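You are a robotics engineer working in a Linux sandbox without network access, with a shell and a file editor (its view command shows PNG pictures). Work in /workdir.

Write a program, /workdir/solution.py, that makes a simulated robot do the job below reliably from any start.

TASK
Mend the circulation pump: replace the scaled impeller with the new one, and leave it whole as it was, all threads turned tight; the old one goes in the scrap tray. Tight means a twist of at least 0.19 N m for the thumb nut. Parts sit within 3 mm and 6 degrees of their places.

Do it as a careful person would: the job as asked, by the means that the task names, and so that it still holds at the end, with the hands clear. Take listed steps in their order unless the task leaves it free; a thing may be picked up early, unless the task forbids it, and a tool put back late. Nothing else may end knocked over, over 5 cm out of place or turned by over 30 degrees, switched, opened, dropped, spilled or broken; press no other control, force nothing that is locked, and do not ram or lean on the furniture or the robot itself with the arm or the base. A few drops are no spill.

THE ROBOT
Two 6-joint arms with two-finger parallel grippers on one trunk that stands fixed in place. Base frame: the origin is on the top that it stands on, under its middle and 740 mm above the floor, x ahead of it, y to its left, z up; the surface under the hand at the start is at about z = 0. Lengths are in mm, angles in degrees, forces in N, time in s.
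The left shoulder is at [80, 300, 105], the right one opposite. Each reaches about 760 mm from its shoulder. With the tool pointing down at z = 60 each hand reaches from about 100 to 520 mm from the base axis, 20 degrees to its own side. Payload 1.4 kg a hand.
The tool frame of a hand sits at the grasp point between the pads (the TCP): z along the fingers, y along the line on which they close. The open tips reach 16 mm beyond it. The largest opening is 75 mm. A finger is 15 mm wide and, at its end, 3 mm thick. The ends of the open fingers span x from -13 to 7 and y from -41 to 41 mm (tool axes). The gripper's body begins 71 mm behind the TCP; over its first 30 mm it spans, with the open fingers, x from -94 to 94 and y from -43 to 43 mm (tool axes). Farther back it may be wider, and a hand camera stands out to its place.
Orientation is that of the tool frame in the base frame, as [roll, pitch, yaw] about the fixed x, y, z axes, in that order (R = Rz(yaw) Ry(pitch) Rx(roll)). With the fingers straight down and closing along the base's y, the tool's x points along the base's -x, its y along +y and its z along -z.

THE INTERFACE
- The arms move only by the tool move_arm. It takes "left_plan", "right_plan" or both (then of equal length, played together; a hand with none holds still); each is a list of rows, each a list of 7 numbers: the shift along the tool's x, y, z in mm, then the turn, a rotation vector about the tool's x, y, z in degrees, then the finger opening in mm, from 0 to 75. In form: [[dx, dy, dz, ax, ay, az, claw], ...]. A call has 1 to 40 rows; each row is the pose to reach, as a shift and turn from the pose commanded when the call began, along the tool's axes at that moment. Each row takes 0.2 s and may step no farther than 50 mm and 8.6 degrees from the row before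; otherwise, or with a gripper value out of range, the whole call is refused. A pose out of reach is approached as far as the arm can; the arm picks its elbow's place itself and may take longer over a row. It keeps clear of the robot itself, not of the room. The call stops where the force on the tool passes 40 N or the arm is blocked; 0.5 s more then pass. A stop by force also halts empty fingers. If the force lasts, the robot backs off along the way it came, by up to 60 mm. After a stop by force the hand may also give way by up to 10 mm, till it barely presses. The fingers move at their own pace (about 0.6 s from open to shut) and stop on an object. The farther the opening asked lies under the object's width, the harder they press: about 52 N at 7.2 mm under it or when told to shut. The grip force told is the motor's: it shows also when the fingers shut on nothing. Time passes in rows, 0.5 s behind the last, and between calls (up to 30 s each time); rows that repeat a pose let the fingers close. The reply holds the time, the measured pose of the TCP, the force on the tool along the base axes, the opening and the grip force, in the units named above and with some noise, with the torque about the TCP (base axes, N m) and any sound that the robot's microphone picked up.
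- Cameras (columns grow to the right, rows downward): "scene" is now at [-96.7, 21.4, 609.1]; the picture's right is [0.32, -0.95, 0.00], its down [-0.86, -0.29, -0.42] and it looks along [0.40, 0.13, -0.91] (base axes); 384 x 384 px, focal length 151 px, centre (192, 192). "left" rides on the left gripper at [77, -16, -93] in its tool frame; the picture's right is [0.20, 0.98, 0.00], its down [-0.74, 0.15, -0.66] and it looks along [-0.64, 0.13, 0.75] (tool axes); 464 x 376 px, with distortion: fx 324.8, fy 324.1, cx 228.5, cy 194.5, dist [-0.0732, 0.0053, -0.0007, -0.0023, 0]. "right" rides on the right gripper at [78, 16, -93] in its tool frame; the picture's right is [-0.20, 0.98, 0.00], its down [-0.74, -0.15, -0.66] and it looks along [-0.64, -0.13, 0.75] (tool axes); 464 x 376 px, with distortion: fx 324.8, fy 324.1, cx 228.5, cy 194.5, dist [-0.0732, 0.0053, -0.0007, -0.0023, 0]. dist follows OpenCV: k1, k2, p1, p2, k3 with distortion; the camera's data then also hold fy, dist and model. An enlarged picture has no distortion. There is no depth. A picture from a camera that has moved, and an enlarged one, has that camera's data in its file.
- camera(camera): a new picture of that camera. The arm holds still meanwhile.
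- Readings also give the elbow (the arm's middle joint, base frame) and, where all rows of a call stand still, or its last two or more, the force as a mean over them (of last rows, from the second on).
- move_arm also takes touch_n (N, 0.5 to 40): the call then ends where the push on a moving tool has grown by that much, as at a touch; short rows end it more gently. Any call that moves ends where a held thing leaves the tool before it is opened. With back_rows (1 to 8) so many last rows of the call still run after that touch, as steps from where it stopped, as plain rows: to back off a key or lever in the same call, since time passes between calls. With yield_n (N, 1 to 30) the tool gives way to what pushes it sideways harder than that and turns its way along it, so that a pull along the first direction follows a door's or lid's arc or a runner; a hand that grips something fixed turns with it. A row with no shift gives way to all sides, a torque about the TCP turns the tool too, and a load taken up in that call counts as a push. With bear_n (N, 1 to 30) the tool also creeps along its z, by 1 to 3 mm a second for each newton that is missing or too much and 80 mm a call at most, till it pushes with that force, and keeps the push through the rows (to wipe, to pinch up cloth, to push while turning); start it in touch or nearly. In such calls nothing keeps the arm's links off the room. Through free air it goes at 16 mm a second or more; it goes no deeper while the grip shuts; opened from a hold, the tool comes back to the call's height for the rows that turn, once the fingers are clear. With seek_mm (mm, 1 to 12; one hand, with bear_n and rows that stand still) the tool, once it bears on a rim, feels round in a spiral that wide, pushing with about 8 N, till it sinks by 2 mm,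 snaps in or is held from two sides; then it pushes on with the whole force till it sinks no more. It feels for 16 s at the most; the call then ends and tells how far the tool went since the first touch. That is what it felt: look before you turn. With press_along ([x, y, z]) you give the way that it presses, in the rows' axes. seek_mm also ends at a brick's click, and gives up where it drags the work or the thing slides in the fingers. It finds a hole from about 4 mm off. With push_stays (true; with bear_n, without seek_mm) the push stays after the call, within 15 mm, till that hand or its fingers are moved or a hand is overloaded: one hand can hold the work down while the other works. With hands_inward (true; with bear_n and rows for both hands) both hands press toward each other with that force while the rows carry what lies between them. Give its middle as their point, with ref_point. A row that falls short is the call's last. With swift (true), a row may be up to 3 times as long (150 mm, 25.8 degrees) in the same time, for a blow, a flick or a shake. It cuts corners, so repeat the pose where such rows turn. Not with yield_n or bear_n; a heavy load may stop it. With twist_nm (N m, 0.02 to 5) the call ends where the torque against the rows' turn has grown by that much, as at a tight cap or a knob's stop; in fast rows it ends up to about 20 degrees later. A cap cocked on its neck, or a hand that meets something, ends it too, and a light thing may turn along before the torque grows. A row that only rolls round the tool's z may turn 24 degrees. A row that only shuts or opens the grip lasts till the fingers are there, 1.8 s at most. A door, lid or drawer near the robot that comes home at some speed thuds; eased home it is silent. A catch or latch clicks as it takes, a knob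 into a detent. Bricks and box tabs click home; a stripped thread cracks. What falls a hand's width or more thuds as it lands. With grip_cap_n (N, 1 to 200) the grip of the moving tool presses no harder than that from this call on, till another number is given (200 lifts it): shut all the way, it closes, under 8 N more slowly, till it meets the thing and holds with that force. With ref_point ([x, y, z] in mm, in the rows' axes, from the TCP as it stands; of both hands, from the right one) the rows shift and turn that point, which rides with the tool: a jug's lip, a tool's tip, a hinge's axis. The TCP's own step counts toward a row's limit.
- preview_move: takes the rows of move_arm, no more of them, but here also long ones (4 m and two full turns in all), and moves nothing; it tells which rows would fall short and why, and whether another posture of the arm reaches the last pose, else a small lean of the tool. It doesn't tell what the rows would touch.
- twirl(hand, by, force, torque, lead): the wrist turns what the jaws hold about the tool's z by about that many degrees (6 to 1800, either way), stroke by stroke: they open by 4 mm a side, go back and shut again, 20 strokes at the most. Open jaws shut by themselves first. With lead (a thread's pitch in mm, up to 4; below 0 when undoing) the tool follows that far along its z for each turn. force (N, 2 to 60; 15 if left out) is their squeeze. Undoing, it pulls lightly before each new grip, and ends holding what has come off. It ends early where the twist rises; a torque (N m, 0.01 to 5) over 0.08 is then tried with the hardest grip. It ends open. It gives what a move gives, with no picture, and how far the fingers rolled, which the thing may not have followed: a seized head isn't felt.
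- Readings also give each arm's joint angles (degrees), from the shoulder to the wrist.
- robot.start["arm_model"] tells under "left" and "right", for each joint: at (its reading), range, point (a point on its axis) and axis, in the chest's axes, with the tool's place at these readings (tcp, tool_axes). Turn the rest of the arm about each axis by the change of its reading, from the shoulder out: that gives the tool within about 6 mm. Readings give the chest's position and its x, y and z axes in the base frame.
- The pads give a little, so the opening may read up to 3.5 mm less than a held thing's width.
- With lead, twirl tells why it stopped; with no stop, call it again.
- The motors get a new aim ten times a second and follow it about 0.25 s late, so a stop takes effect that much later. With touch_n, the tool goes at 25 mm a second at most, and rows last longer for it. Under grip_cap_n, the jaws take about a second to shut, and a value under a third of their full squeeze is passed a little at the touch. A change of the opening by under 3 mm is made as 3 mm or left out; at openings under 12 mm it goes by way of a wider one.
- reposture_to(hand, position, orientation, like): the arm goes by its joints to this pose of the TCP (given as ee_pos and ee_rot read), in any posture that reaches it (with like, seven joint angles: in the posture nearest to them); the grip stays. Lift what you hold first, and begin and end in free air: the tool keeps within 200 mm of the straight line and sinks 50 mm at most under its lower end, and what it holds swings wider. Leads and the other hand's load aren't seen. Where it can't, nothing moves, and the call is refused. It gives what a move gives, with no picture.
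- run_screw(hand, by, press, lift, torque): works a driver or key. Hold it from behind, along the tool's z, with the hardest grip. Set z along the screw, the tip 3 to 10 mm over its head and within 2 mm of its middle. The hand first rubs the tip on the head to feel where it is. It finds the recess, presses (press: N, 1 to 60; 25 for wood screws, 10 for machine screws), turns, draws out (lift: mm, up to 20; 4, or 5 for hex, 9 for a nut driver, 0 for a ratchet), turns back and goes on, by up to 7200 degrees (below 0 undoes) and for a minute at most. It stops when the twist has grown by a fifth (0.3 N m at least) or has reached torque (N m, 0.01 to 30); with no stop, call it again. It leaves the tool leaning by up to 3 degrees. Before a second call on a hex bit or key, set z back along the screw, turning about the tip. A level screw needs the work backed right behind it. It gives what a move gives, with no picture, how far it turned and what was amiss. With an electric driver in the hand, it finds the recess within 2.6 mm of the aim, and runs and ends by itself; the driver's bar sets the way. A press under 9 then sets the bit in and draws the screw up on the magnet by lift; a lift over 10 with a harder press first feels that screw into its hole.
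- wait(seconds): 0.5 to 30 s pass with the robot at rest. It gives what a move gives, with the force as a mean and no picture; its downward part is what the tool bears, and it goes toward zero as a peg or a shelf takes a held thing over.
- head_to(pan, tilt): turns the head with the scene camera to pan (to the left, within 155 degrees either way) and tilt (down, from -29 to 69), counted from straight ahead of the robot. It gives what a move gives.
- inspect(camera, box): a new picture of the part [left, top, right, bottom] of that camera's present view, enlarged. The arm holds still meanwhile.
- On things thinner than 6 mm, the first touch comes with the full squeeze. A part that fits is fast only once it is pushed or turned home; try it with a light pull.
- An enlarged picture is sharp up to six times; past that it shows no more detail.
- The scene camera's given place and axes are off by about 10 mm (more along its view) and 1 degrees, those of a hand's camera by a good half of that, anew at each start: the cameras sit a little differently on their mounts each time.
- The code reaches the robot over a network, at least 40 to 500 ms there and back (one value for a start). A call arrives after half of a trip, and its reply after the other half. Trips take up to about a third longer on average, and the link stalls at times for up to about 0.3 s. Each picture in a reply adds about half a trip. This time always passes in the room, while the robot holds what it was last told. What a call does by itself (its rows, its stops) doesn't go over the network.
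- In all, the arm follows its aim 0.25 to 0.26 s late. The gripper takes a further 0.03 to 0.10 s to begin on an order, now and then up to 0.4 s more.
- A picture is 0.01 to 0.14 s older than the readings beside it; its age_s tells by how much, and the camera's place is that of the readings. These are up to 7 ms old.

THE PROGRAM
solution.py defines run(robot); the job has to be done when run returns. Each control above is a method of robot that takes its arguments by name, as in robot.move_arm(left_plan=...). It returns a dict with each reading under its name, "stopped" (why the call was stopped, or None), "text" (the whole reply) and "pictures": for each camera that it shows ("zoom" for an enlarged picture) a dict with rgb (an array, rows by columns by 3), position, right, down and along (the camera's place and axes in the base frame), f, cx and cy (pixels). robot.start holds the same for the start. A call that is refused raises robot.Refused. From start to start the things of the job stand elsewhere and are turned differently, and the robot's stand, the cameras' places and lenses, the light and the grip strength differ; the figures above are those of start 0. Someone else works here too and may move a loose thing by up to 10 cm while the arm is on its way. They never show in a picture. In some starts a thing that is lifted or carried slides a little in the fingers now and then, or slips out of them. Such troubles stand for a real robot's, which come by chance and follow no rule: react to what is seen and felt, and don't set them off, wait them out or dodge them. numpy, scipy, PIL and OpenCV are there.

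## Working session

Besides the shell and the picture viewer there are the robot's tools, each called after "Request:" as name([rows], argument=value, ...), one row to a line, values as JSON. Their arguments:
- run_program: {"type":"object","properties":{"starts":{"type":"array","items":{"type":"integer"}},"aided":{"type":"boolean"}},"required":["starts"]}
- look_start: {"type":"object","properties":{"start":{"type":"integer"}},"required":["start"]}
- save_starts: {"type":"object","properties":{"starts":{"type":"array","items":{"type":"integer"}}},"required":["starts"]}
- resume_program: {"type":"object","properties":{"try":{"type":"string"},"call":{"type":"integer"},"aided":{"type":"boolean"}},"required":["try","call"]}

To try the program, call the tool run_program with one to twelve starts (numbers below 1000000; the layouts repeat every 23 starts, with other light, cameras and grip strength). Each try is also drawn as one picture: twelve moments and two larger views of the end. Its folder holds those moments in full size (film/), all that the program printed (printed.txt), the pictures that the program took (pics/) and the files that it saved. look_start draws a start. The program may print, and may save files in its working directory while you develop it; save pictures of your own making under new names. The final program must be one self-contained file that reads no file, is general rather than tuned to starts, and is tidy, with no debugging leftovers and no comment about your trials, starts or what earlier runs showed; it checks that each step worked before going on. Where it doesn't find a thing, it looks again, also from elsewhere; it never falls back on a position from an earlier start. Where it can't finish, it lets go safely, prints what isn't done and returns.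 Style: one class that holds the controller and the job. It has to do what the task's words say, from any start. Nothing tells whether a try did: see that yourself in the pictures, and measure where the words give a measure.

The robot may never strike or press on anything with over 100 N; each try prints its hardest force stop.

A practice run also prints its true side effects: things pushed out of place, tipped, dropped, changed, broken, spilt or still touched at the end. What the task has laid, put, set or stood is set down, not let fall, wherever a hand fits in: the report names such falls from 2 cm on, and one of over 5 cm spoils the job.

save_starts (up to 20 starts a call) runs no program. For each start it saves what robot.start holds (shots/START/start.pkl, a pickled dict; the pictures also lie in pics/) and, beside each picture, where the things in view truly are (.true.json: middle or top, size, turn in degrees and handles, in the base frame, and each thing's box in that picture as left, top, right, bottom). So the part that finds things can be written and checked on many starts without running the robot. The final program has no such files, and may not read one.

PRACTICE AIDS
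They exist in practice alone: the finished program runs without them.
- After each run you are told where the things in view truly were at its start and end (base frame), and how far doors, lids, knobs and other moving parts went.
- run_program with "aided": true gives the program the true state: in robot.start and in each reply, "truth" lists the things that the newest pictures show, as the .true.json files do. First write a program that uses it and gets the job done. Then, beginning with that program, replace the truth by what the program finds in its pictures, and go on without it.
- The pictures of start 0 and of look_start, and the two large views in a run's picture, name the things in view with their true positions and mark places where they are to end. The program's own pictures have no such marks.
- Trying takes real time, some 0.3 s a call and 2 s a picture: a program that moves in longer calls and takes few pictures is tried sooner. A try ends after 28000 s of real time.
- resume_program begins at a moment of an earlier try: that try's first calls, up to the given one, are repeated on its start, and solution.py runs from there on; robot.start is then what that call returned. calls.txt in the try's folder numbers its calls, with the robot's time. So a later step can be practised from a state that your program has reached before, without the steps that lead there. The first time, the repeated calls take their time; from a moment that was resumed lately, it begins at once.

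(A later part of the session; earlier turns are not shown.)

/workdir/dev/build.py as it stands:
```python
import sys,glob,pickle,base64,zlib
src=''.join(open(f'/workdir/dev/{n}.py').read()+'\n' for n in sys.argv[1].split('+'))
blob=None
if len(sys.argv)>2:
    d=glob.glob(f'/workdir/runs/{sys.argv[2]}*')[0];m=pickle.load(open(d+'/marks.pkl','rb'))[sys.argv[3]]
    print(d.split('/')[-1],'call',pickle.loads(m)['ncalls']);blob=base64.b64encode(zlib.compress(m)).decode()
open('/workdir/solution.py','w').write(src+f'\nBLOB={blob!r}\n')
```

```bash
cd /workdir/dev; python build.py p1+p2+p3+p4+p5+p6+p7+dbg+e17; python -c "import ast;ast.parse(open('/workdir/solution.py').read())"; cat p1.py
```

```text
"""Replaces the circulation pump's impeller with the left arm.

Everything is located by fitting outlines to pictures: roughly with the scene camera, then closely with the
hand camera. Lengths are in mm, angles in degrees, and poses are 4 x 4 matrices.
"""
from functools import partial
from itertools import chain, product
from types import SimpleNamespace

import cv2
import numpy as np
from scipy.optimize import least_squares
from scipy.spatial.transform import Rotation

inv = np.linalg.inv
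norm = np.linalg.norm


def rot(v):
    """Rotation matrix of a rotation vector."""
    return cv2.Rodrigues(np.radians(np.asarray(v, float)))[0]


def frame(p=(0, 0, 0), R=None):
    T = np.eye(4)
    T[:3, 3] = p
    if R is not None:
        T[:3, :3] = R
    return T


def turn(x=0, y=0, z=0):
    return frame(R=rot([x, y, z]))


def up(z):
    return frame((0, 0, z))


def pose_of(x):
    """Pose from a shift and a rotation vector."""
    return frame(x[:3], rot(x[3:6]))


def vec_of(T):
    """Shift and rotation vector of a pose."""
    return np.r_[T[:3, 3], np.degrees(Rotation.from_matrix(T[:3, :3]).as_rotvec())]


def apply(T, P):
    return np.asarray(P, float) @ T[:3, :3].T + T[:3, 3]


def wrap(a, period=360):
    return (a + period / 2) % period - period / 2


def yaw_of(T):
    return np.degrees(np.arctan2(-T[0, 1], T[1, 1]))


def slope_of(T):
    return np.degrees(np.arccos(np.clip(T[2, 2], -1, 1)))


def heading_of(T):
    """The way that a pose leans."""
    return np.degrees(np.arctan2(T[1, 2], T[0, 2]))


def upright(T, z):
    """The level pose at height z with the place and yaw of T."""
    return frame((T[0, 3], T[1, 3], z)) @ turn(z=yaw_of(T))


def tube(x, y, r_in, r_out, z0, z1, edges=""):
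    """Edges that show: o and i the outer and inner one on top, b and h those below, s the sides, k knurls."""
    return ("tube", x, y, r_in, r_out, z0, z1, edges)


def box(x0, x1, y0, y1, z0, z1, edges=""):
    """Edges that show: x and y the top ones along these axes."""
    return ("box", x0, x1, y0, y1, z0, z1, edges)


def walls(tray):
    """The four walls of a tray."""
    _, x0, x1, y0, y1, _, top, _ = tray[0]
    return [box(x0, x0 + 5, y0, y1, 0, top), box(x1 - 5, x1, y0, y1, 0, top),
            box(x0, x1, y0, y0 + 5, 0, top), box(x0, x1, y1 - 5, y1, 0, top)]


def moved(shape, x, z):
    """A shape, shifted along x and z."""
    return [(kind, a + x, b + x * (kind == "box"), c, d, z0 + z, z1 + z, edges)
            for kind, a, b, c, d, z0, z1, edges in shape]


def span(shape, pose):
    """The heights of the lowest and the highest point of a shape's tubes."""
    heights = [apply(pose, (x, y, z))[2] + side * r * np.hypot(*pose[2, :2])
               for kind, x, y, _, r, z0, z1, _ in shape if kind == "tube" for z in (z0, z1) for side in (-1, 1)]
    return min(heights), max(heights)


def askew(grasp):
    """Whether the fingers aren't square to the axis of a part that they hold so."""
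    return abs(grasp[1, 2]) > 0.25


DOWN = frame(R=np.diag([-1.0, 1.0, -1.0]))
PAD = np.array([-1.0, 0.0, 10.0])
FINGER = np.array([[-37.06, 1.39, -20.86], [-7.4, -0.04, 14.83], [4.68, 0.25, 15.85],
                   [5.65, 2.69, 15.78], [5.78, 7.48, -11.83], [5.91, 13.21, -25.86]])
STIFFNESS = np.array([95.0, 95.0, 95.0, 11.0, 11.0, 11.0])
HAND_LEVELS = np.array([15.8, 8, 0, -12, -26, -40, -50, -71])
HAND_BODY = np.array([*product(np.linspace(-94, 8, 8), np.linspace(-43, 43, 7), [-71]),
                      *product((66, 82, 98), (-33, -16, 1), [-81]), (30, -8, -105), (50, -12, -98)])
SPINS = np.array([0] + [side * spin for spin in range(15, 106, 15) for side in (1, -1)])
SEEK = [(0, 0), (-1.7, 0), (1.7, 0), (0, 1.5), (0, -1.5), (-3.4, 0), (3.4, 0)]
LEANS = (-31, 42)
TILTS = (0, 6, 12, 18, 24, 30, 36, 42, -8, -16, -24, -31)
ATTITUDES = [(0, 0), (180, 0), *product((20, 43, 90, 123), range(0, 360, 20))]
BENCH = (330, 220)
CELL = 2.0
RAY = np.r_[0:12:0.8, 12:40:2, 40:130:3]

STUD = 68.0
THREAD, PITCH = 6.0, 1.0
TIGHT, NUT_GRIP = 0.3, 36.0
ASKEW_SQUEEZE = 8.0
NUT = [tube(0, 0, 3.08, 12.6, 4.5, 16, "oisb"), tube(0, 0, 3.08, 7.5, 0, 4.5, "bh")]
KNURLED_NUT = [tube(0, 0, 3.08, 12.8, 4.5, 16, "oisbk"), tube(0, 0, 3.3, 7.5, 0, 4.5, "bhos")]
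RING = [tube(0, 0, 12.7, 29, 0, 17, "ois")]
IMPELLER = [tube(0, 0, 3.2, 8.08, 9, 28, "ois"), tube(0, 0, 0, 20.8, 0, 8, "b")]
COVER = [tube(0, 0, 11.8, 16.05, 18.9, 47, "ois"), tube(0, 0, 12, 37.85, 0, 18.9, "o"),
         box(-60, -30, -8.4, 8.4, 0, 9.7, "x"), box(30, 60, -8.4, 8.4, 0, 9.7, "x"),
         tube(-STUD, 0, 3.66, 9.86, 0, 19, "ois"), tube(STUD, 0, 3.66, 9.86, 0, 19, "ois")]
BODY = [box(-84.4, 84.4, -54.5, 54.5, 0, 6, "xy"), tube(0, 0, 0, 36, 4, 66), tube(0, 0, 35, 42.8, 60, 67, "o"),
        tube(0, 0, 30.5, 37.9, 66, 82, "oi"), tube(0, 0, 23.1, 31.5, 66, 78.7, "i"), tube(0, 0, 0, 3, 66, 89.5, "os"),
        box(-60, -36, -8, 8, 64, 72.8, "x"), box(36, 60, -8, 8, 64, 72.8, "x"),
        tube(-STUD, 0, 0, 9.85, 64, 82, "os"), tube(-STUD, 0, 0, 2.65, 82, 113, "os"),
        tube(STUD, 0, 0, 9.85, 64, 82, "os"), tube(STUD, 0, 0, 2.65, 82, 113, "os"),
        box(10, 30, 30, 66, 60, 80), box(-20, 20, 30, 50, 16, 48)]
PIPE_END = np.array([20.0, 58.0, 78.0])
PUMP_TOP = BODY[:1] + moved(COVER, 0, 82) + moved(NUT, STUD, 101) + moved(NUT, -STUD, 101)
SCRAP_TRAY = [box(-70, 70, -70, 70, 23, 25, "xy")]
PARTS_TRAY = [box(-125, 125, -155, 155, 10, 12, "xy")]
TRAY_FLOOR = 4.0
LEAFLET_STEPS = (0, 5, 10, 16, 22, 33, *range(44, 270, 22))
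LEAFLET = [box(-215, 215, 0.577 * low - 94.3, 96, 0, high) for low, high in zip(LEAFLET_STEPS, LEAFLET_STEPS[1:])]
LEAFLET_LINES = [box(left, 200, 0.577 * z - 94, 0.577 * z - 93.9, z - 1, z, "x")
                 for left, z in ((-200, 2), (-200, 9), (58, 93.5), (-200, 124), (-200, 237), (-200, 263))]

# Colours as log(red / green) and log(blue / green), with their tolerances.
GREY, WHITE = np.array([-0.02, 0.03, 0.12, 0.12]), np.array([0.02, -0.05, 0.12, 0.12])
GOLD, YELLOW = np.array([0.27, -0.73, 0.16, 0.25]), np.array([0.12, -0.58, 0.12, 0.15])
RED, BLUE = np.array([0.66, -0.08, 0.25, 0.16]), np.array([-0.45, 0.55, 0.3, 0.3])
BROWN, PAPER = np.array([0.22, -0.36, 0.12, 0.15]), np.array([0.0, -0.04, 0.15, 0.1])


def new_part(name, shape, colour, grip, fingers, seat, entry, x=0.0, keeps_yaw=False, force=8.0, tips=180):
    """grip is the pads' height on it; fingers its width and the openings that clear it and squeeze it.

    seat and entry are the heights of its underside at home and where it meets its guide; force is the most
    that it takes to push it home, tips the steepest slope at which it is looked for after a fall.
    steady is the score by which an upright pose is favoured; it drops once the part has fallen.
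    place is "pump" (rise over its seat), "hand", "bench" or "scrap" (at pose).
    """
    width, gape, squeeze = fingers
    return SimpleNamespace(name=name, shape=shape, colour=colour, grip=grip, width=width, gape=gape, squeeze=squeeze,
                           seat=seat, entry=entry, x=x, keeps_yaw=keeps_yaw, force=force, tips=tips,
                           place="pump", rise=0.0, pose=None, height=max(solid[6] for solid in shape),
                           looks=[shape] + [KNURLED_NUT] * (shape is NUT), steady=0.15,
                           thread=THREAD * (shape is NUT), blur=2.0 if shape is RING else 3.5)


class Job:
    def __init__(self, robot):
        self.robot = robot
        self.state = robot.start
        model = robot.start["arm_model"]["left"]
        chest = np.array(robot.start["chest position"])
        joints = [0, 1, 3, 4, 5, 6]
        self.q_at = np.array(model["at"])[joints]
        self.limits = np.array(model["range"])[joints]
        self.points = np.array(model["point"])[joints] + chest
        axes = np.array(model["axis"])[joints]
        self.axes = axes / norm(axes, axis=1)[:, None]
        self.home = frame(model["tcp"] + chest, Rotation.from_matrix(np.array(model["tool_axes"]).T).as_matrix())
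        self.base = self.points[0, :2]
        self.offsets, self.doubt = np.zeros(6), 9.0
        self.command = self.reading()
        self.opening = 75.0
        self.mount = inv(self.camera_pose(robot.start["pictures"]["left"])) @ self.reading()
        self.nuts = [new_part("thumb nut", NUT, GOLD, 9.5, (24.7, 40, 20), 101, 113, x) for x in (STUD, -STUD)]
        self.cover = new_part("cover", COVER, GREY, 34, (31, 56, 24), 82, 113, keeps_yaw=True, tips=45)
        self.ring = new_part("guide ring", RING, BLUE, 12, (56.7, 75, 53), 79, 82, keeps_yaw=True, tips=45)
        self.old, self.new = (new_part(name, IMPELLER, colour, 22, (14.8, 36, 8), 68, 89.5, force=32)
                              for name, colour in (("old impeller", BROWN), ("new impeller", WHITE)))
        self.new.place = "bench"
        self.parts = [*self.nuts, self.cover, self.ring, self.old, self.new]
        self.pump = self.scrap_tray = self.parts_tray = self.leaflet = None
        self.held = self.grasp = self.first_grasp = None
        self.booked, self.blocked = [], []

    # ---- kinematics

    def fk(self, q, jacobian=False):
        T = np.eye(4)
        lines = []
        for point, axis, angle in zip(self.points, self.axes, q - self.q_at):
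            lines.append((apply(T, point), T[:3, :3] @ axis))
            R = rot(axis * angle)
            T = T @ frame(point - R @ point, R)
        T = T @ self.home
        if not jacobian:
            return T
        at, along = np.array(lines).transpose(1, 0, 2)
        return T, np.vstack([np.radians(np.cross(along, T[:3, 3] - at)).T, along.T])

    def ik(self, T, q):
        """Joint angles for a pose, and whether they were found."""
        q = q.copy()
        for _ in range(25):
            F, J = self.fk(q, True)
            error = np.r_[T[:3, 3] - F[:3, 3], np.degrees(cv2.Rodrigues(T[:3, :3] @ F[:3, :3].T)[0][:, 0])]
            if np.abs(error).max() < 0.01:
                return q, True
            step = np.linalg.solve(J.T @ J + 1e-4 * np.eye(6), J.T @ error)
            q += step * min(1, 20 / np.abs(step).max())
        return q, False

    def joints(self):
        return np.array(self.state["left_joint angles"])[[0, 1, 3, 4, 5, 6]]

    def reading(self, hand="left"):
        R = Rotation.from_euler("xyz", self.state[hand + "_ee_rot"], degrees=True).as_matrix()
        return frame(self.state[hand + "_ee_pos"], R)

    def drift(self, offsets):
        """The readings are right at the hand's first place. This is the shift that the offsets would cause there."""
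        return frame((self.fk(self.q_at + offsets) - self.home)[:3, 3] * [1, 1, 0])

    def corrected(self, q, read, offsets):
        return inv(self.drift(offsets)) @ self.fk(q + offsets) @ inv(self.fk(q)) @ read

    def motors(self, T, q):
        """The joint readings at a true pose, searched for from those given, and whether they were found."""
        q, found = self.ik(self.drift(self.offsets) @ T, q + self.offsets)
        return q - self.offsets, found

    def tool(self):
        """Where the tool truly is."""
        return self.corrected(self.joints(), self.reading(), self.offsets)

    def azimuth(self, p):
        return np.degrees(np.arctan2(p[1] - self.base[1], p[0] - self.base[0]))

    def radius(self, p):
        return norm(p[:2] - self.base)

    def polar(self, radius, azimuth, z=0):
        a = np.radians(azimuth)
        return np.r_[self.base + radius * np.array([np.cos(a), np.sin(a)]), z]

    def hand_pose(self, p, spin=0, tilt=0):
        """Pads at p, spun about the vertical and tilted about the closing axis."""
        return frame(p) @ turn(z=self.azimuth(p) + spin) @ turn(y=-tilt) @ DOWN @ frame(-PAD)

    def posture(self, T):
        """True joint angles for a pose, and the least distance of them or their readings from a limit."""
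        azimuth = self.azimuth(T[:3, 3])
        q, found = self.ik(T, np.array([-azimuth, 15, 90, 70, 90, wrap(yaw_of(T) - azimuth)]))
        motors, found = self.motors(T, q - self.offsets) if found else (q, False)
        angles = np.array([q - self.doubt, q + self.doubt, motors])
        margin = min((angles - self.limits[:, 0]).min(), (self.limits[:, 1] - angles).min(), angles[:, 2].min() - 20)
        return q, margin if found else -99.0

    def reachable(self, T, margin=3.0):
        return self.posture(T)[1] > margin

    def raised(self, T, z):
        """The pose over T with the pads at height z, leaning outward as far as the reach needs."""
        p = apply(T, PAD)
        outward = turn(z=self.azimuth(p))
        for height in np.r_[z:p[2]:-15]:
            for lean in range(0, 52, 3):
                U = frame((p[0], p[1], height)) @ outward @ turn(y=-lean) @ inv(outward) @ frame(-p) @ T
                if self.reachable(U, 1.5):
                    return U
        return T

    def hovering(self, radius, azimuth, z, spin=0):
        return self.raised(self.hand_pose(self.polar(radius, azimuth, 20), spin), z)

    def loaded(self, T, push):
        """The pose to aim at so that the soft arm stands at T while it pushes down with that force."""
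        q = self.posture(T)[0]
        levers = np.degrees(self.fk(q, True)[1][2]) / 1000
        return self.fk(q - np.degrees(levers * push / STIFFNESS))

    # ---- motion

    def call(self, name, **arguments):
        reply = getattr(self.robot, name)(**arguments)
        if "left_ee_pos" in reply:
            self.state = reply
        return reply

    def aim_for(self, motors, slack=0.3):
        """The pose to command for joint readings."""
        return self.fk(np.clip(motors, self.limits[:, 0] + slack, self.limits[:, 1] - slack))

    def row(self, aim, opening):
        return [*map(float, vec_of(inv(self.command) @ aim)), float(opening)]

    def spares_body(self, T):
        """Whether the arm can come down to a pose without getting close to the robot itself."""
        T = frame(-8 * rot([0, 0, self.azimuth(T[:3, 3])])[:, 0]) @ T
        over, at = (self.motors(U, self.posture(U)[0])[0] for U in (self.raised(T, 150), T))
        rows = [self.row(self.aim_for(q), self.opening) for q in (*np.linspace(self.joints(), over, 6)[1:], at)]
        return f"{len(rows)} (row" not in self.call("preview_move", left_plan=rows)["text"]

    def follow(self, steps, hold=1, slack=0.3, **options):
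        """Plays true poses as rows; a number among them is a row that sets the fingers.

        From a row that falls short it goes on farther from the joints' limits. Returns why it stopped early, if it did.
        """
        q, aim, plan = self.joints(), self.command, []
        for k, step in enumerate(steps):
            aims = [aim]
            if np.isscalar(step):
                self.opening = step
            else:
                q = self.motors(step, q)[0]
                aims = self.line(aim, self.aim_for(q, slack), *((120, 25) if options.get("swift") else (45, 8)))
            plan += [(aim, self.opening, k) for aim in aims]
            aim = aims[-1]
        plan += plan[-1:] * hold
        while plan:
            part, plan = plan[:40], plan[40:]
            reply = self.call("move_arm", left_plan=[self.row(aim, opening) for aim, opening, _ in part], **options)
            if reply["stopped"] or any("out of reach" in key for key in reply):
                self.command = self.reading()
                if reply["stopped"] or slack > 4:
                    return reply["stopped"] or "out of reach"
                _, self.opening, k = min(part, key=lambda entry: norm(self.row(entry[0], 0)))
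                return self.follow(steps[k:], hold, slack + 2, **options)
            self.command = part[-1][0]
        return None

    @staticmethod
    def line(A, B, step=25.0, swing=6.0):
        x = vec_of(inv(A) @ B)
        n = int(max(1, np.ceil(norm(x[:3]) / step), np.ceil(norm(x[3:]) / swing)))
        return [A @ pose_of(x * k / n) for k in range(1, n + 1)]

    def arc(self, A, B, step=35.0):
        """Poses from A to B along which all joints turn evenly."""
        a, b = self.posture(A)[0], self.posture(B)[0]
        path = [self.fk(q) for q in np.linspace(a, b, 13)]
        moves = np.array([vec_of(inv(S) @ T) for S, T in zip(path, path[1:])])
        n = 12 * max(norm(moves[:, :3], axis=1).max() / step, norm(moves[:, 3:], axis=1).max() / 7.5)
        return [self.fk(q) for q in np.linspace(a, b, int(n) + 2)[1:]]

    def go(self, T, step=25.0, **options):
        return self.follow(self.line(self.tool(), T, step), **options)

    def travel(self, T, height):
        """Goes to a pose up, across with the pads at that height, and down. It draws in to pass the leaflet."""
        A = self.tool()
        B, C = self.raised(A, height), self.raised(T, height)
        stops = [A, B, C, T]
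        if self.leaflet is not None and not all(self.hand_clear(U, self.opening) for U in self.arc(B, C)[1:-2]):
            stops[2:2] = [self.hovering(260, self.azimuth(U[:3, 3]), height) for U in (B, C)]
        path = [pose for S, E in zip(stops, stops[1:]) if S is not E for pose in self.arc(S, E)]
        return self.follow(path) or self.trim(T, 4)

    def settle(self, T, within=0.6, limit=8.0):
        return self.go(T, 10) or self.trim(T, within, limit)

    def trim(self, T, within, limit=20.0):
        """Works off what friction or an earlier stop has left between the tool and its pose, up to a limit."""
        for _ in range(3):
            miss = vec_of(inv(self.tool()) @ T)
            if (norm(miss[:3]) < within and norm(miss[3:]) < 0.45 + 0.15 * within) or norm(miss[:3]) > limit:
                break
            self.command = self.command @ pose_of(-(0.6 if norm(miss[:3]) < 3 else 0.85) * miss)
            if stopped := self.follow([T]):
                return stopped
        return None
```

Request:
run_program(starts=[1,20,14,0,6,11], aided=true)

```text
start 1: the program ran to its end; ended at 697 s after 409 calls; force stops 0; side effects: none; picture: runs/030_start1/film.png
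truly, at the start (base frame, mm): pump motor middle [378.0, 119.0, 57.0], turned -115.0 degrees; new impeller middle [500.0, 359.0, 18.0], turned -133.0 degrees; pump cover middle [373.0, 121.0, 105.0], turned -115.0 degrees; thumb nut middle [402.0, 183.0, 109.0], turned -115.0 degrees; thumb nut middle [345.0, 60.0, 109.0], turned -115.0 degrees; scrap top [215.0, -67.0, 4.0], turned -155.0 degrees; parts tray middle [607.0, 342.0, 6.0], turned -133.0 degrees; leaflet middle [499.0, -105.0, 133.0], turned -133.0 degrees; scrap tray middle [215.0, -67.0, 13.0], turned -155.0 degrees
truly, at the end (base frame, mm): pump motor middle [378.0, 119.0, 57.0], turned -115.0 degrees; new impeller middle [500.0, 360.0, 18.0], turned -133.0 degrees; pump cover middle [373.0, 121.0, 105.0], turned -115.0 degrees; thumb nut middle [402.0, 183.0, 109.0], turned -115.0 degrees; thumb nut middle [218.0, 80.0, 8.0], turned 82.0 degrees; scrap top [216.0, -67.0, 4.0], turned -155.0 degrees; leaflet middle [500.0, -106.0, 133.0], turned -133.0 degrees; scrap tray middle [216.0, -67.0, 13.0], turned -155.0 degrees

start 20: the program ran to its end; ended at 763 s after 547 calls; force stops 0; side effects: none; picture: runs/030_start20/film.png
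truly, at the start (base frame, mm): pump motor middle [411.0, 114.0, 57.0], turned -179.0 degrees; new impeller middle [456.0, 347.0, 18.0], turned -137.0 degrees; pump cover middle [410.0, 119.0, 105.0], turned -179.0 degrees; thumb nut middle [342.0, 118.0, 109.0], turned -179.0 degrees; scrap top [232.0, -25.0, 4.0], turned -126.0 degrees; parts tray middle [561.0, 322.0, 6.0], turned -137.0 degrees; scrap tray middle [232.0, -25.0, 13.0], turned -126.0 degrees; leaflet middle [560.0, -59.0, 133.0], turned -134.0 degrees
truly, at the end (base frame, mm): pump motor middle [411.0, 114.0, 57.0], turned -179.0 degrees; new impeller middle [456.0, 347.0, 18.0], turned -137.0 degrees; pump cover middle [411.0, 119.0, 105.0], turned -179.0 degrees; thumb nut middle [356.0, 268.0, 8.0], turned -140.0 degrees; thumb nut middle [343.0, 118.0, 109.0], turned -179.0 degrees; scrap top [232.0, -25.0, 4.0], turned -126.0 degrees; scrap tray middle [232.0, -25.0, 13.0], turned -126.0 degrees; leaflet middle [563.0, -61.0, 133.0], turned -134.0 degrees

start 14: the program ran to its end; ended at 681 s after 421 calls; force stops 0; side effects: none; picture: runs/030_start14/film.png
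truly, at the start (base frame, mm): pump motor middle [370.0, 331.0, 57.0], turned -177.0 degrees; guide ring middle [370.0, 336.0, 88.0], turned -177.0 degrees; pump cover middle [370.0, 336.0, 105.0], turned -177.0 degrees; thumb nut middle [438.0, 339.0, 109.0], turned -177.0 degrees; scrap top [316.0, 38.0, 4.0], turned -132.0 degrees; scrap tray middle [316.0, 38.0, 13.0], turned -132.0 degrees; parts tray middle [709.0, 417.0, 6.0], turned -144.0 degrees; leaflet middle [575.0, -21.0, 133.0], turned -139.0 degrees
truly, at the end (base frame, mm): pump motor middle [370.0, 331.0, 57.0], turned -177.0 degrees; new impeller middle [608.0, 455.0, 18.0], turned -144.0 degrees; pump cover middle [370.0, 336.0, 105.0], turned -177.0 degrees; thumb nut middle [359.0, 158.0, 8.0], turned 51.0 degrees; scrap top [316.0, 38.0, 4.0], turned -132.0 degrees; scrap tray middle [316.0, 38.0, 13.0], turned -132.0 degrees; leaflet middle [575.0, -22.0, 133.0], turned -139.0 degrees

start 0: the program ran to its end; ended at 565 s after 418 calls; force stops 0; side effects: none; picture: runs/030_start0/film.png
truly, at the start (base frame, mm): pump motor middle [293.0, 203.0, 57.0], turned -136.0 degrees; new impeller middle [437.0, 347.0, 18.0], turned -122.0 degrees; pump cover middle [290.0, 207.0, 105.0], turned -136.0 degrees; thumb nut middle [338.0, 254.0, 109.0], turned -136.0 degrees; thumb nut middle [241.0, 159.0, 109.0], turned -136.0 degrees; scrap top [222.0, -49.0, 4.0], turned -98.0 degrees; parts tray middle [545.0, 351.0, 6.0], turned -122.0 degrees; leaflet middle [520.0, -95.0, 133.0], turned -135.0 degrees; scrap tray middle [222.0, -49.0, 13.0], turned -98.0 degrees
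truly, at the end (base frame, mm): pump motor middle [293.0, 203.0, 57.0], turned -136.0 degrees; new impeller middle [437.0, 347.0, 18.0], turned -122.0 degrees; pump cover middle [290.0, 207.0, 105.0], turned -136.0 degrees; thumb nut middle [340.0, 414.0, 8.0], turned -144.0 degrees; thumb nut middle [241.0, 159.0, 109.0], turned -136.0 degrees; scrap top [222.0, -49.0, 4.0], turned -98.0 degrees; leaflet middle [521.0, -97.0, 133.0], turned -136.0 degrees; scrap tray middle [222.0, -49.0, 13.0], turned -98.0 degrees; parts tray middle [545.0, 350.0, 6.0], turned -122.0 degrees

start 6: the program ran to its end; ended at 664 s after 464 calls; force stops 0; side effects: none; picture: runs/030_start6/film.png
truly, at the start (base frame, mm): pump motor middle [426.0, 143.0, 57.0], turned -121.0 degrees; new impeller middle [479.0, 375.0, 18.0], turned -125.0 degrees; pump cover middle [422.0, 145.0, 105.0], turned -121.0 degrees; thumb nut middle [457.0, 203.0, 109.0], turned -121.0 degrees; thumb nut middle [387.0, 87.0, 109.0], turned -121.0 degrees; scrap top [237.0, 2.0, 4.0], turned -174.0 degrees; parts tray middle [587.0, 372.0, 6.0], turned -125.0 degrees; scrap tray middle [237.0, 2.0, 13.0], turned -174.0 degrees; leaflet middle [555.0, -60.0, 133.0], turned -135.0 degrees
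truly, at the end (base frame, mm): pump motor middle [426.0, 143.0, 57.0], turned -121.0 degrees; new impeller middle [479.0, 375.0, 18.0], turned -125.0 degrees; pump cover middle [422.0, 145.0, 105.0], turned -121.0 degrees; thumb nut middle [362.0, 289.0, 8.0], turned -75.0 degrees; thumb nut middle [387.0, 87.0, 109.0], turned -121.0 degrees; scrap top [237.0, 2.0, 4.0], turned -174.0 degrees; scrap tray middle [237.0, 2.0, 13.0], turned -174.0 degrees; leaflet middle [559.0, -63.0, 133.0], turned -134.0 degrees

start 11: the program ran to its end; ended at 571 s after 421 calls; force stops 0; side effects: none; picture: runs/030_start11/film.png
truly, at the start (base frame, mm): pump motor middle [413.0, 129.0, 57.0], turned -95.0 degrees; new impeller middle [489.0, 400.0, 18.0], turned -133.0 degrees; pump cover middle [408.0, 129.0, 105.0], turned -95.0 degrees; thumb nut middle [415.0, 197.0, 109.0], turned -95.0 degrees; thumb nut middle [402.0, 61.0, 109.0], turned -95.0 degrees; scrap top [208.0, -37.0, 4.0], turned -155.0 degrees; parts tray middle [595.0, 383.0, 6.0], turned -133.0 degrees; scrap tray middle [208.0, -37.0, 13.0], turned -155.0 degrees; leaflet middle [555.0, -60.0, 133.0], turned -135.0 degrees
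truly, at the end (base frame, mm): pump motor middle [414.0, 128.0, 57.0], turned -95.0 degrees; new impeller middle [489.0, 400.0, 18.0], turned -133.0 degrees; pump cover middle [409.0, 129.0, 105.0], turned -95.0 degrees; thumb nut middle [415.0, 197.0, 109.0], turned -95.0 degrees; thumb nut middle [362.0, 312.0, 8.0], turned -133.0 degrees; scrap top [208.0, -37.0, 4.0], turned -155.0 degrees; scrap tray middle [208.0, -37.0, 13.0], turned -155.0 degrees; leaflet middle [559.0, -63.0, 133.0], turned -134.0 degrees
```

```bash
cd /workdir; for k in 1 20 14 0 6 11; do echo "== $k"; grep -E "LAID|LANDED|RECOVERED|HOLD|   !|NOT LYING|NO TARGET|Stopped" runs/030_start$k/dbg.txt | cut -c1-170; cat runs/030_start$k/printed.txt | head -5; done
```

```text
== 1
   HOLD skew 0.00 spin 0 tilt 36 fits False
LAID leaf upright 160 | true [309.0, -150.0, 8.0] tilt 0 yaw 151.0 err [ 2.2 -0.9  0. ]
LANDED leaf | true [309.0, -150.0, 8.0] tilt 0 yaw 151.0 err [1.9 1.  3.8] r 514 slope 1
   HOLD skew 0.00 spin 15 tilt 30 fits True
RECOVERED leaf 31 calls | true [220.0, 79.0, 8.0] tilt 0 yaw 142.0 err [0.1 1.2 0.9] slope 0
   HOLD skew 0.00 spin -0 tilt 42 fits True
   HOLD skew 0.00 spin -0 tilt 42 fits True
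   HOLD skew 0.00 spin -0 tilt 42 fits True
NOT LYING
   HOLD skew 0.00 spin -0 tilt 18 fits True
LAID tray upright 311 | true [440.0, 309.0, 8.0] tilt 0 yaw -117.0 err [1.  1.2 0. ]
LANDED tray | true [440.0, 309.0, 8.0] tilt 0 yaw -117.0 err [-0.2  1.7  0.1] r 380 slope 0
   HOLD skew 0.00 spin 45 tilt 6 fits True
RECOVERED tray 31 calls | true [219.0, 80.0, 8.0] tilt 0 yaw 142.0 err [0.5 0.8 0.1] slope 0
   HOLD skew 0.00 spin 0 tilt 36 fits True
LAID leaf toss 368 | true [341.0, -103.0, 13.0] tilt 90 yaw -133.0 err [ 12.6 -12.1  -5. ]
LANDED leaf | true [341.0, -103.0, 13.0] tilt 90 yaw -133.0 err [ 1.5 -1.1  1.8] r 501 slope 89
   HOLD skew 0.00 spin 13 tilt 34 fits True
RECOVERED leaf 34 calls | true [218.0, 80.0, 8.0] tilt 0 yaw 82.0 err [1.3 2.9 0.2] slope 0
== 20
   HOLD skew 0.00 spin -15 tilt 36 fits True
LAID leaf upright 186 | true [441.0, -31.0, 8.0] tilt 0 yaw 27.0 err [-0.8 -2.9 -0. ]
LANDED leaf | true [441.0, -31.0, 8.0] tilt 0 yaw 27.0 err [ 0.2 -2.1  1.4] r 506 slope 1
   HOLD skew 0.00 spin -0 tilt 29 fits True
RECOVERED leaf 37 calls | true [361.0, 268.0, 8.0] tilt 0 yaw 63.0 err [-0.1 -0.6 -0.7] slope 0
   HOLD skew 0.00 spin 0 tilt 42 fits False
   HOLD skew 0.00 spin -0 tilt 42 fits True
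   HOLD skew 0.00 spin -0 tilt 42 fits True
NOT LYING
   HOLD skew 0.00 spin -0 tilt 18 fits True
LAID tray upright 355 | true [411.0, 411.0, 8.0] tilt 0 yaw 25.0 err [ 1.9 -0.7 -0. ]
LANDED tray | true [411.0, 411.0, 8.0] tilt 0 yaw 25.0 err [ 0.8  3.6 -3.6] r 370 slope 0
   HOLD skew 0.00 spin -60 tilt 0 fits False
RECOVERED tray 30 calls | true [358.0, 267.0, 8.0] tilt 0 yaw 61.0 err [ 0.1  0.9 -1. ] slope 0
   HOLD skew 0.00 spin -0 tilt 36 fits False
LAID leaf toss 414 | true [350.0, -84.0, 8.0] tilt 180 yaw 71.0 err [ 27.1 -26.2   0. ]
LANDED leaf | true [350.0, -84.0, 8.0] tilt 180 yaw 71.0 err [-1.3 -2.5  1.5] r 482 slope 179
   HOLD skew 0.01 spin 15 tilt 42 fits True
   HOLD skew 0.00 spin -30 tilt 34 fits True
   HOLD skew 1.00 spin 0 tilt 0 fits True
   HOLD skew 0.01 spin -90 tilt 6 fits True
RECOVERED leaf 124 calls | true [356.0, 268.0, 8.0] tilt 0 yaw -140.0 err [ 0.3  2.  -2. ] slope 1
== 14
   HOLD skew 0.00 spin 0 tilt 36 fits True
LAID leaf upright 150 | true [473.0, 34.0, 8.0] tilt 0 yaw 10.0 err [ 3.6 -3.8 -0. ]
LANDED leaf | true [473.0, 34.0, 8.0] tilt 0 yaw 10.0 err [ 0.8 -0.4  3.1] r 492 slope 0
   HOLD skew 0.00 spin -15 tilt 24 fits True
RECOVERED leaf 33 calls | true [356.0, 157.0, 8.0] tilt 0 yaw 32.0 err [ 1.5 -2.   1.2] slope 0
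   HOLD skew 0.00 spin -0 tilt 42 fits True
   HOLD skew 0.00 spin -0 tilt 42 fits True
   HOLD skew 0.00 spin -0 tilt 42 fits True
NOT LYING
   HOLD skew 0.00 spin -0 tilt 18 fits True
LAID tray upright 315 | true [587.0, 352.0, 8.0] tilt 0 yaw 86.0 err [0.3 2.9 0. ]
LANDED tray | true [587.0, 352.0, 8.0] tilt 0 yaw 86.0 err [-0.4  0.2  3.4] r 529 slope 1
   HOLD skew 0.00 spin 30 tilt 19 fits False
RECOVERED tray 31 calls | true [355.0, 156.0, 8.0] tilt 0 yaw 24.0 err [ 1.6 -1.6  1.5] slope 1
   HOLD skew 0.00 spin -0 tilt 36 fits True
LAID leaf toss 378 | true [567.0, 112.0, 11.0] tilt 39 yaw 13.0 err [ 0.4 -9.2 -3. ]
LANDED leaf | true [567.0, 112.0, 11.0] tilt 39 yaw 13.0 err [1.  1.6 3.7] r 543 slope 39
   HOLD skew 0.16 spin -45 tilt 30 fits True
RECOVERED leaf 35 calls | true [359.0, 158.0, 8.0] tilt 0 yaw 51.0 err [ 1.  -0.4  0.3] slope 0
== 0
   HOLD skew 0.00 spin -31 tilt 36 fits True
LAID leaf upright 155 | true [535.0, 70.0, 8.0] tilt 0 yaw 153.0 err [ 1.2 -2.6 -0. ]
LANDED leaf | true [535.0, 70.0, 8.0] tilt 0 yaw 153.0 err [ 3.4 -3.1  2.3] r 532 slope 1
   HOLD skew 0.00 spin -15 tilt 31 fits True
RECOVERED leaf 32 calls | true [342.0, 414.0, 8.0] tilt 0 yaw -144.0 err [-0.1  1.   1.8] slope 0
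   HOLD skew 0.00 spin -0 tilt 42 fits True
   HOLD skew 0.00 spin 0 tilt 42 fits True
   HOLD skew 0.00 spin 0 tilt 42 fits True
NOT LYING
   HOLD skew 0.00 spin 0 tilt 18 fits True
LAID tray upright 309 | true [374.0, 393.0, 8.0] tilt 0 yaw 163.0 err [-0.5 -1.   0. ]
LANDED tray | true [374.0, 393.0, 8.0] tilt 0 yaw 163.0 err [-0.2 -0.7  1.7] r 327 slope 0
   HOLD skew 0.00 spin -45 tilt 6 fits True
RECOVERED tray 33 calls | true [338.0, 413.0, 8.0] tilt 0 yaw -150.0 err [-0.4 -0.3  0.7] slope 0
   HOLD skew 0.00 spin -0 tilt 36 fits True
LAID leaf toss 372 | true [464.0, -7.0, 12.0] tilt 43 yaw 152.0 err [ 5.2 -4.8 -4. ]
LANDED leaf | true [464.0, -7.0, 12.0] tilt 43 yaw 152.0 err [ 4.8 -1.4  2.7] r 517 slope 39
   HOLD skew 0.13 spin 0 tilt 30 fits True
   HOLD skew 0.00 spin -13 tilt 42 fits True
RECOVERED leaf 38 calls | true [340.0, 414.0, 8.0] tilt 0 yaw -144.0 err [-0.   1.   0.5] slope 0
== 6
   HOLD skew 0.00 spin 0 tilt 36 fits True
LAID leaf upright 164 | true [377.0, -95.0, 8.0] tilt 0 yaw 128.0 err [0.2 0.5 0. ]
LANDED leaf | true [377.0, -95.0, 8.0] tilt 0 yaw 128.0 err [0.3 1.6 4.7] r 506 slope 1
   HOLD skew 0.00 spin 0 tilt 31 fits True
RECOVERED leaf 31 calls | true [360.0, 289.0, 8.0] tilt 0 yaw 177.0 err [-0.1  1.  -1. ] slope 1
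   HOLD skew 0.00 spin 0 tilt 42 fits False
   HOLD skew 0.00 spin -0 tilt 41 fits False
   HOLD skew 0.00 spin 0 tilt 42 fits False
NOT LYING
   HOLD skew 0.00 spin 0 tilt 18 fits True
LAID tray upright 295 | true [398.0, 395.0, 8.0] tilt 0 yaw 131.0 err [0.6 0.  0. ]
LANDED tray | true [398.0, 395.0, 8.0] tilt 0 yaw 131.0 err [-0.8  3.  -0.9] r 352 slope 1
   HOLD skew 0.00 spin -45 tilt 7 fits False
RECOVERED tray 29 calls | true [359.0, 288.0, 8.0] tilt 0 yaw 159.0 err [ 0.7  1.3 -1.4] slope 0
   HOLD skew 0.00 spin 0 tilt 36 fits False
LAID leaf toss 352 | true [424.0, 1.0, 8.0] tilt 180 yaw -24.0 err [ 32.1 -26.5   0. ]
LANDED leaf | true [424.0, 1.0, 8.0] tilt 180 yaw -24.0 err [0.7 1.3 2.9] r 471 slope 179
   HOLD skew 0.00 spin 0 tilt 25 fits True
   HOLD skew 0.01 spin 0 tilt 42 fits True
   HOLD skew 0.00 spin -118 tilt 31 fits True
RECOVERED leaf 102 calls | true [362.0, 289.0, 8.0] tilt 0 yaw -75.0 err [-1.1  3.1 -1.9] slope 0
== 11
   HOLD skew 0.00 spin 0 tilt 36 fits True
LAID leaf upright 164 | true [355.0, -118.0, 8.0] tilt 0 yaw 136.0 err [-0.1 -0.1  0. ]
LANDED leaf | true [355.0, -118.0, 8.0] tilt 0 yaw 136.0 err [ 3.9 -3.2  4.2] r 516 slope 0
   HOLD skew 0.00 spin 15 tilt 30 fits False
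RECOVERED leaf 30 calls | true [364.0, 310.0, 8.0] tilt 0 yaw 176.0 err [-1.1  0.9 -0.5] slope 0
   HOLD skew 0.00 spin 0 tilt 42 fits False
   HOLD skew 0.00 spin 0 tilt 42 fits True
   HOLD skew 0.00 spin 0 tilt 42 fits True
NOT LYING
   HOLD skew 0.00 spin 0 tilt 18 fits True
LAID tray upright 321 | true [420.0, 439.0, 8.0] tilt 0 yaw 130.0 err [-1.3 -0.7 -0. ]
LANDED tray | true [420.0, 439.0, 8.0] tilt 0 yaw 130.0 err [-0.3  2.9 -1.6] r 387 slope 1
   HOLD skew 0.00 spin -60 tilt 6 fits True
RECOVERED tray 30 calls | true [359.0, 310.0, 8.0] tilt 0 yaw 169.0 err [-0.1  0.4 -1.3] slope 0
   HOLD skew 0.00 spin 0 tilt 36 fits False
LAID leaf toss 379 | true [420.0, -37.0, 13.0] tilt 90 yaw 47.0 err [ 13.9 -12.9  -5. ]
LANDED leaf | true [420.0, -37.0, 13.0] tilt 90 yaw 47.0 err [ 2.7 -2.3  4.6] r 505 slope 90
   HOLD skew 0.00 spin 1 tilt 34 fits True
RECOVERED leaf 34 calls | true [362.0, 312.0, 8.0] tilt 0 yaw -133.0 err [-0.5  2.3  0.1] slope 0
```

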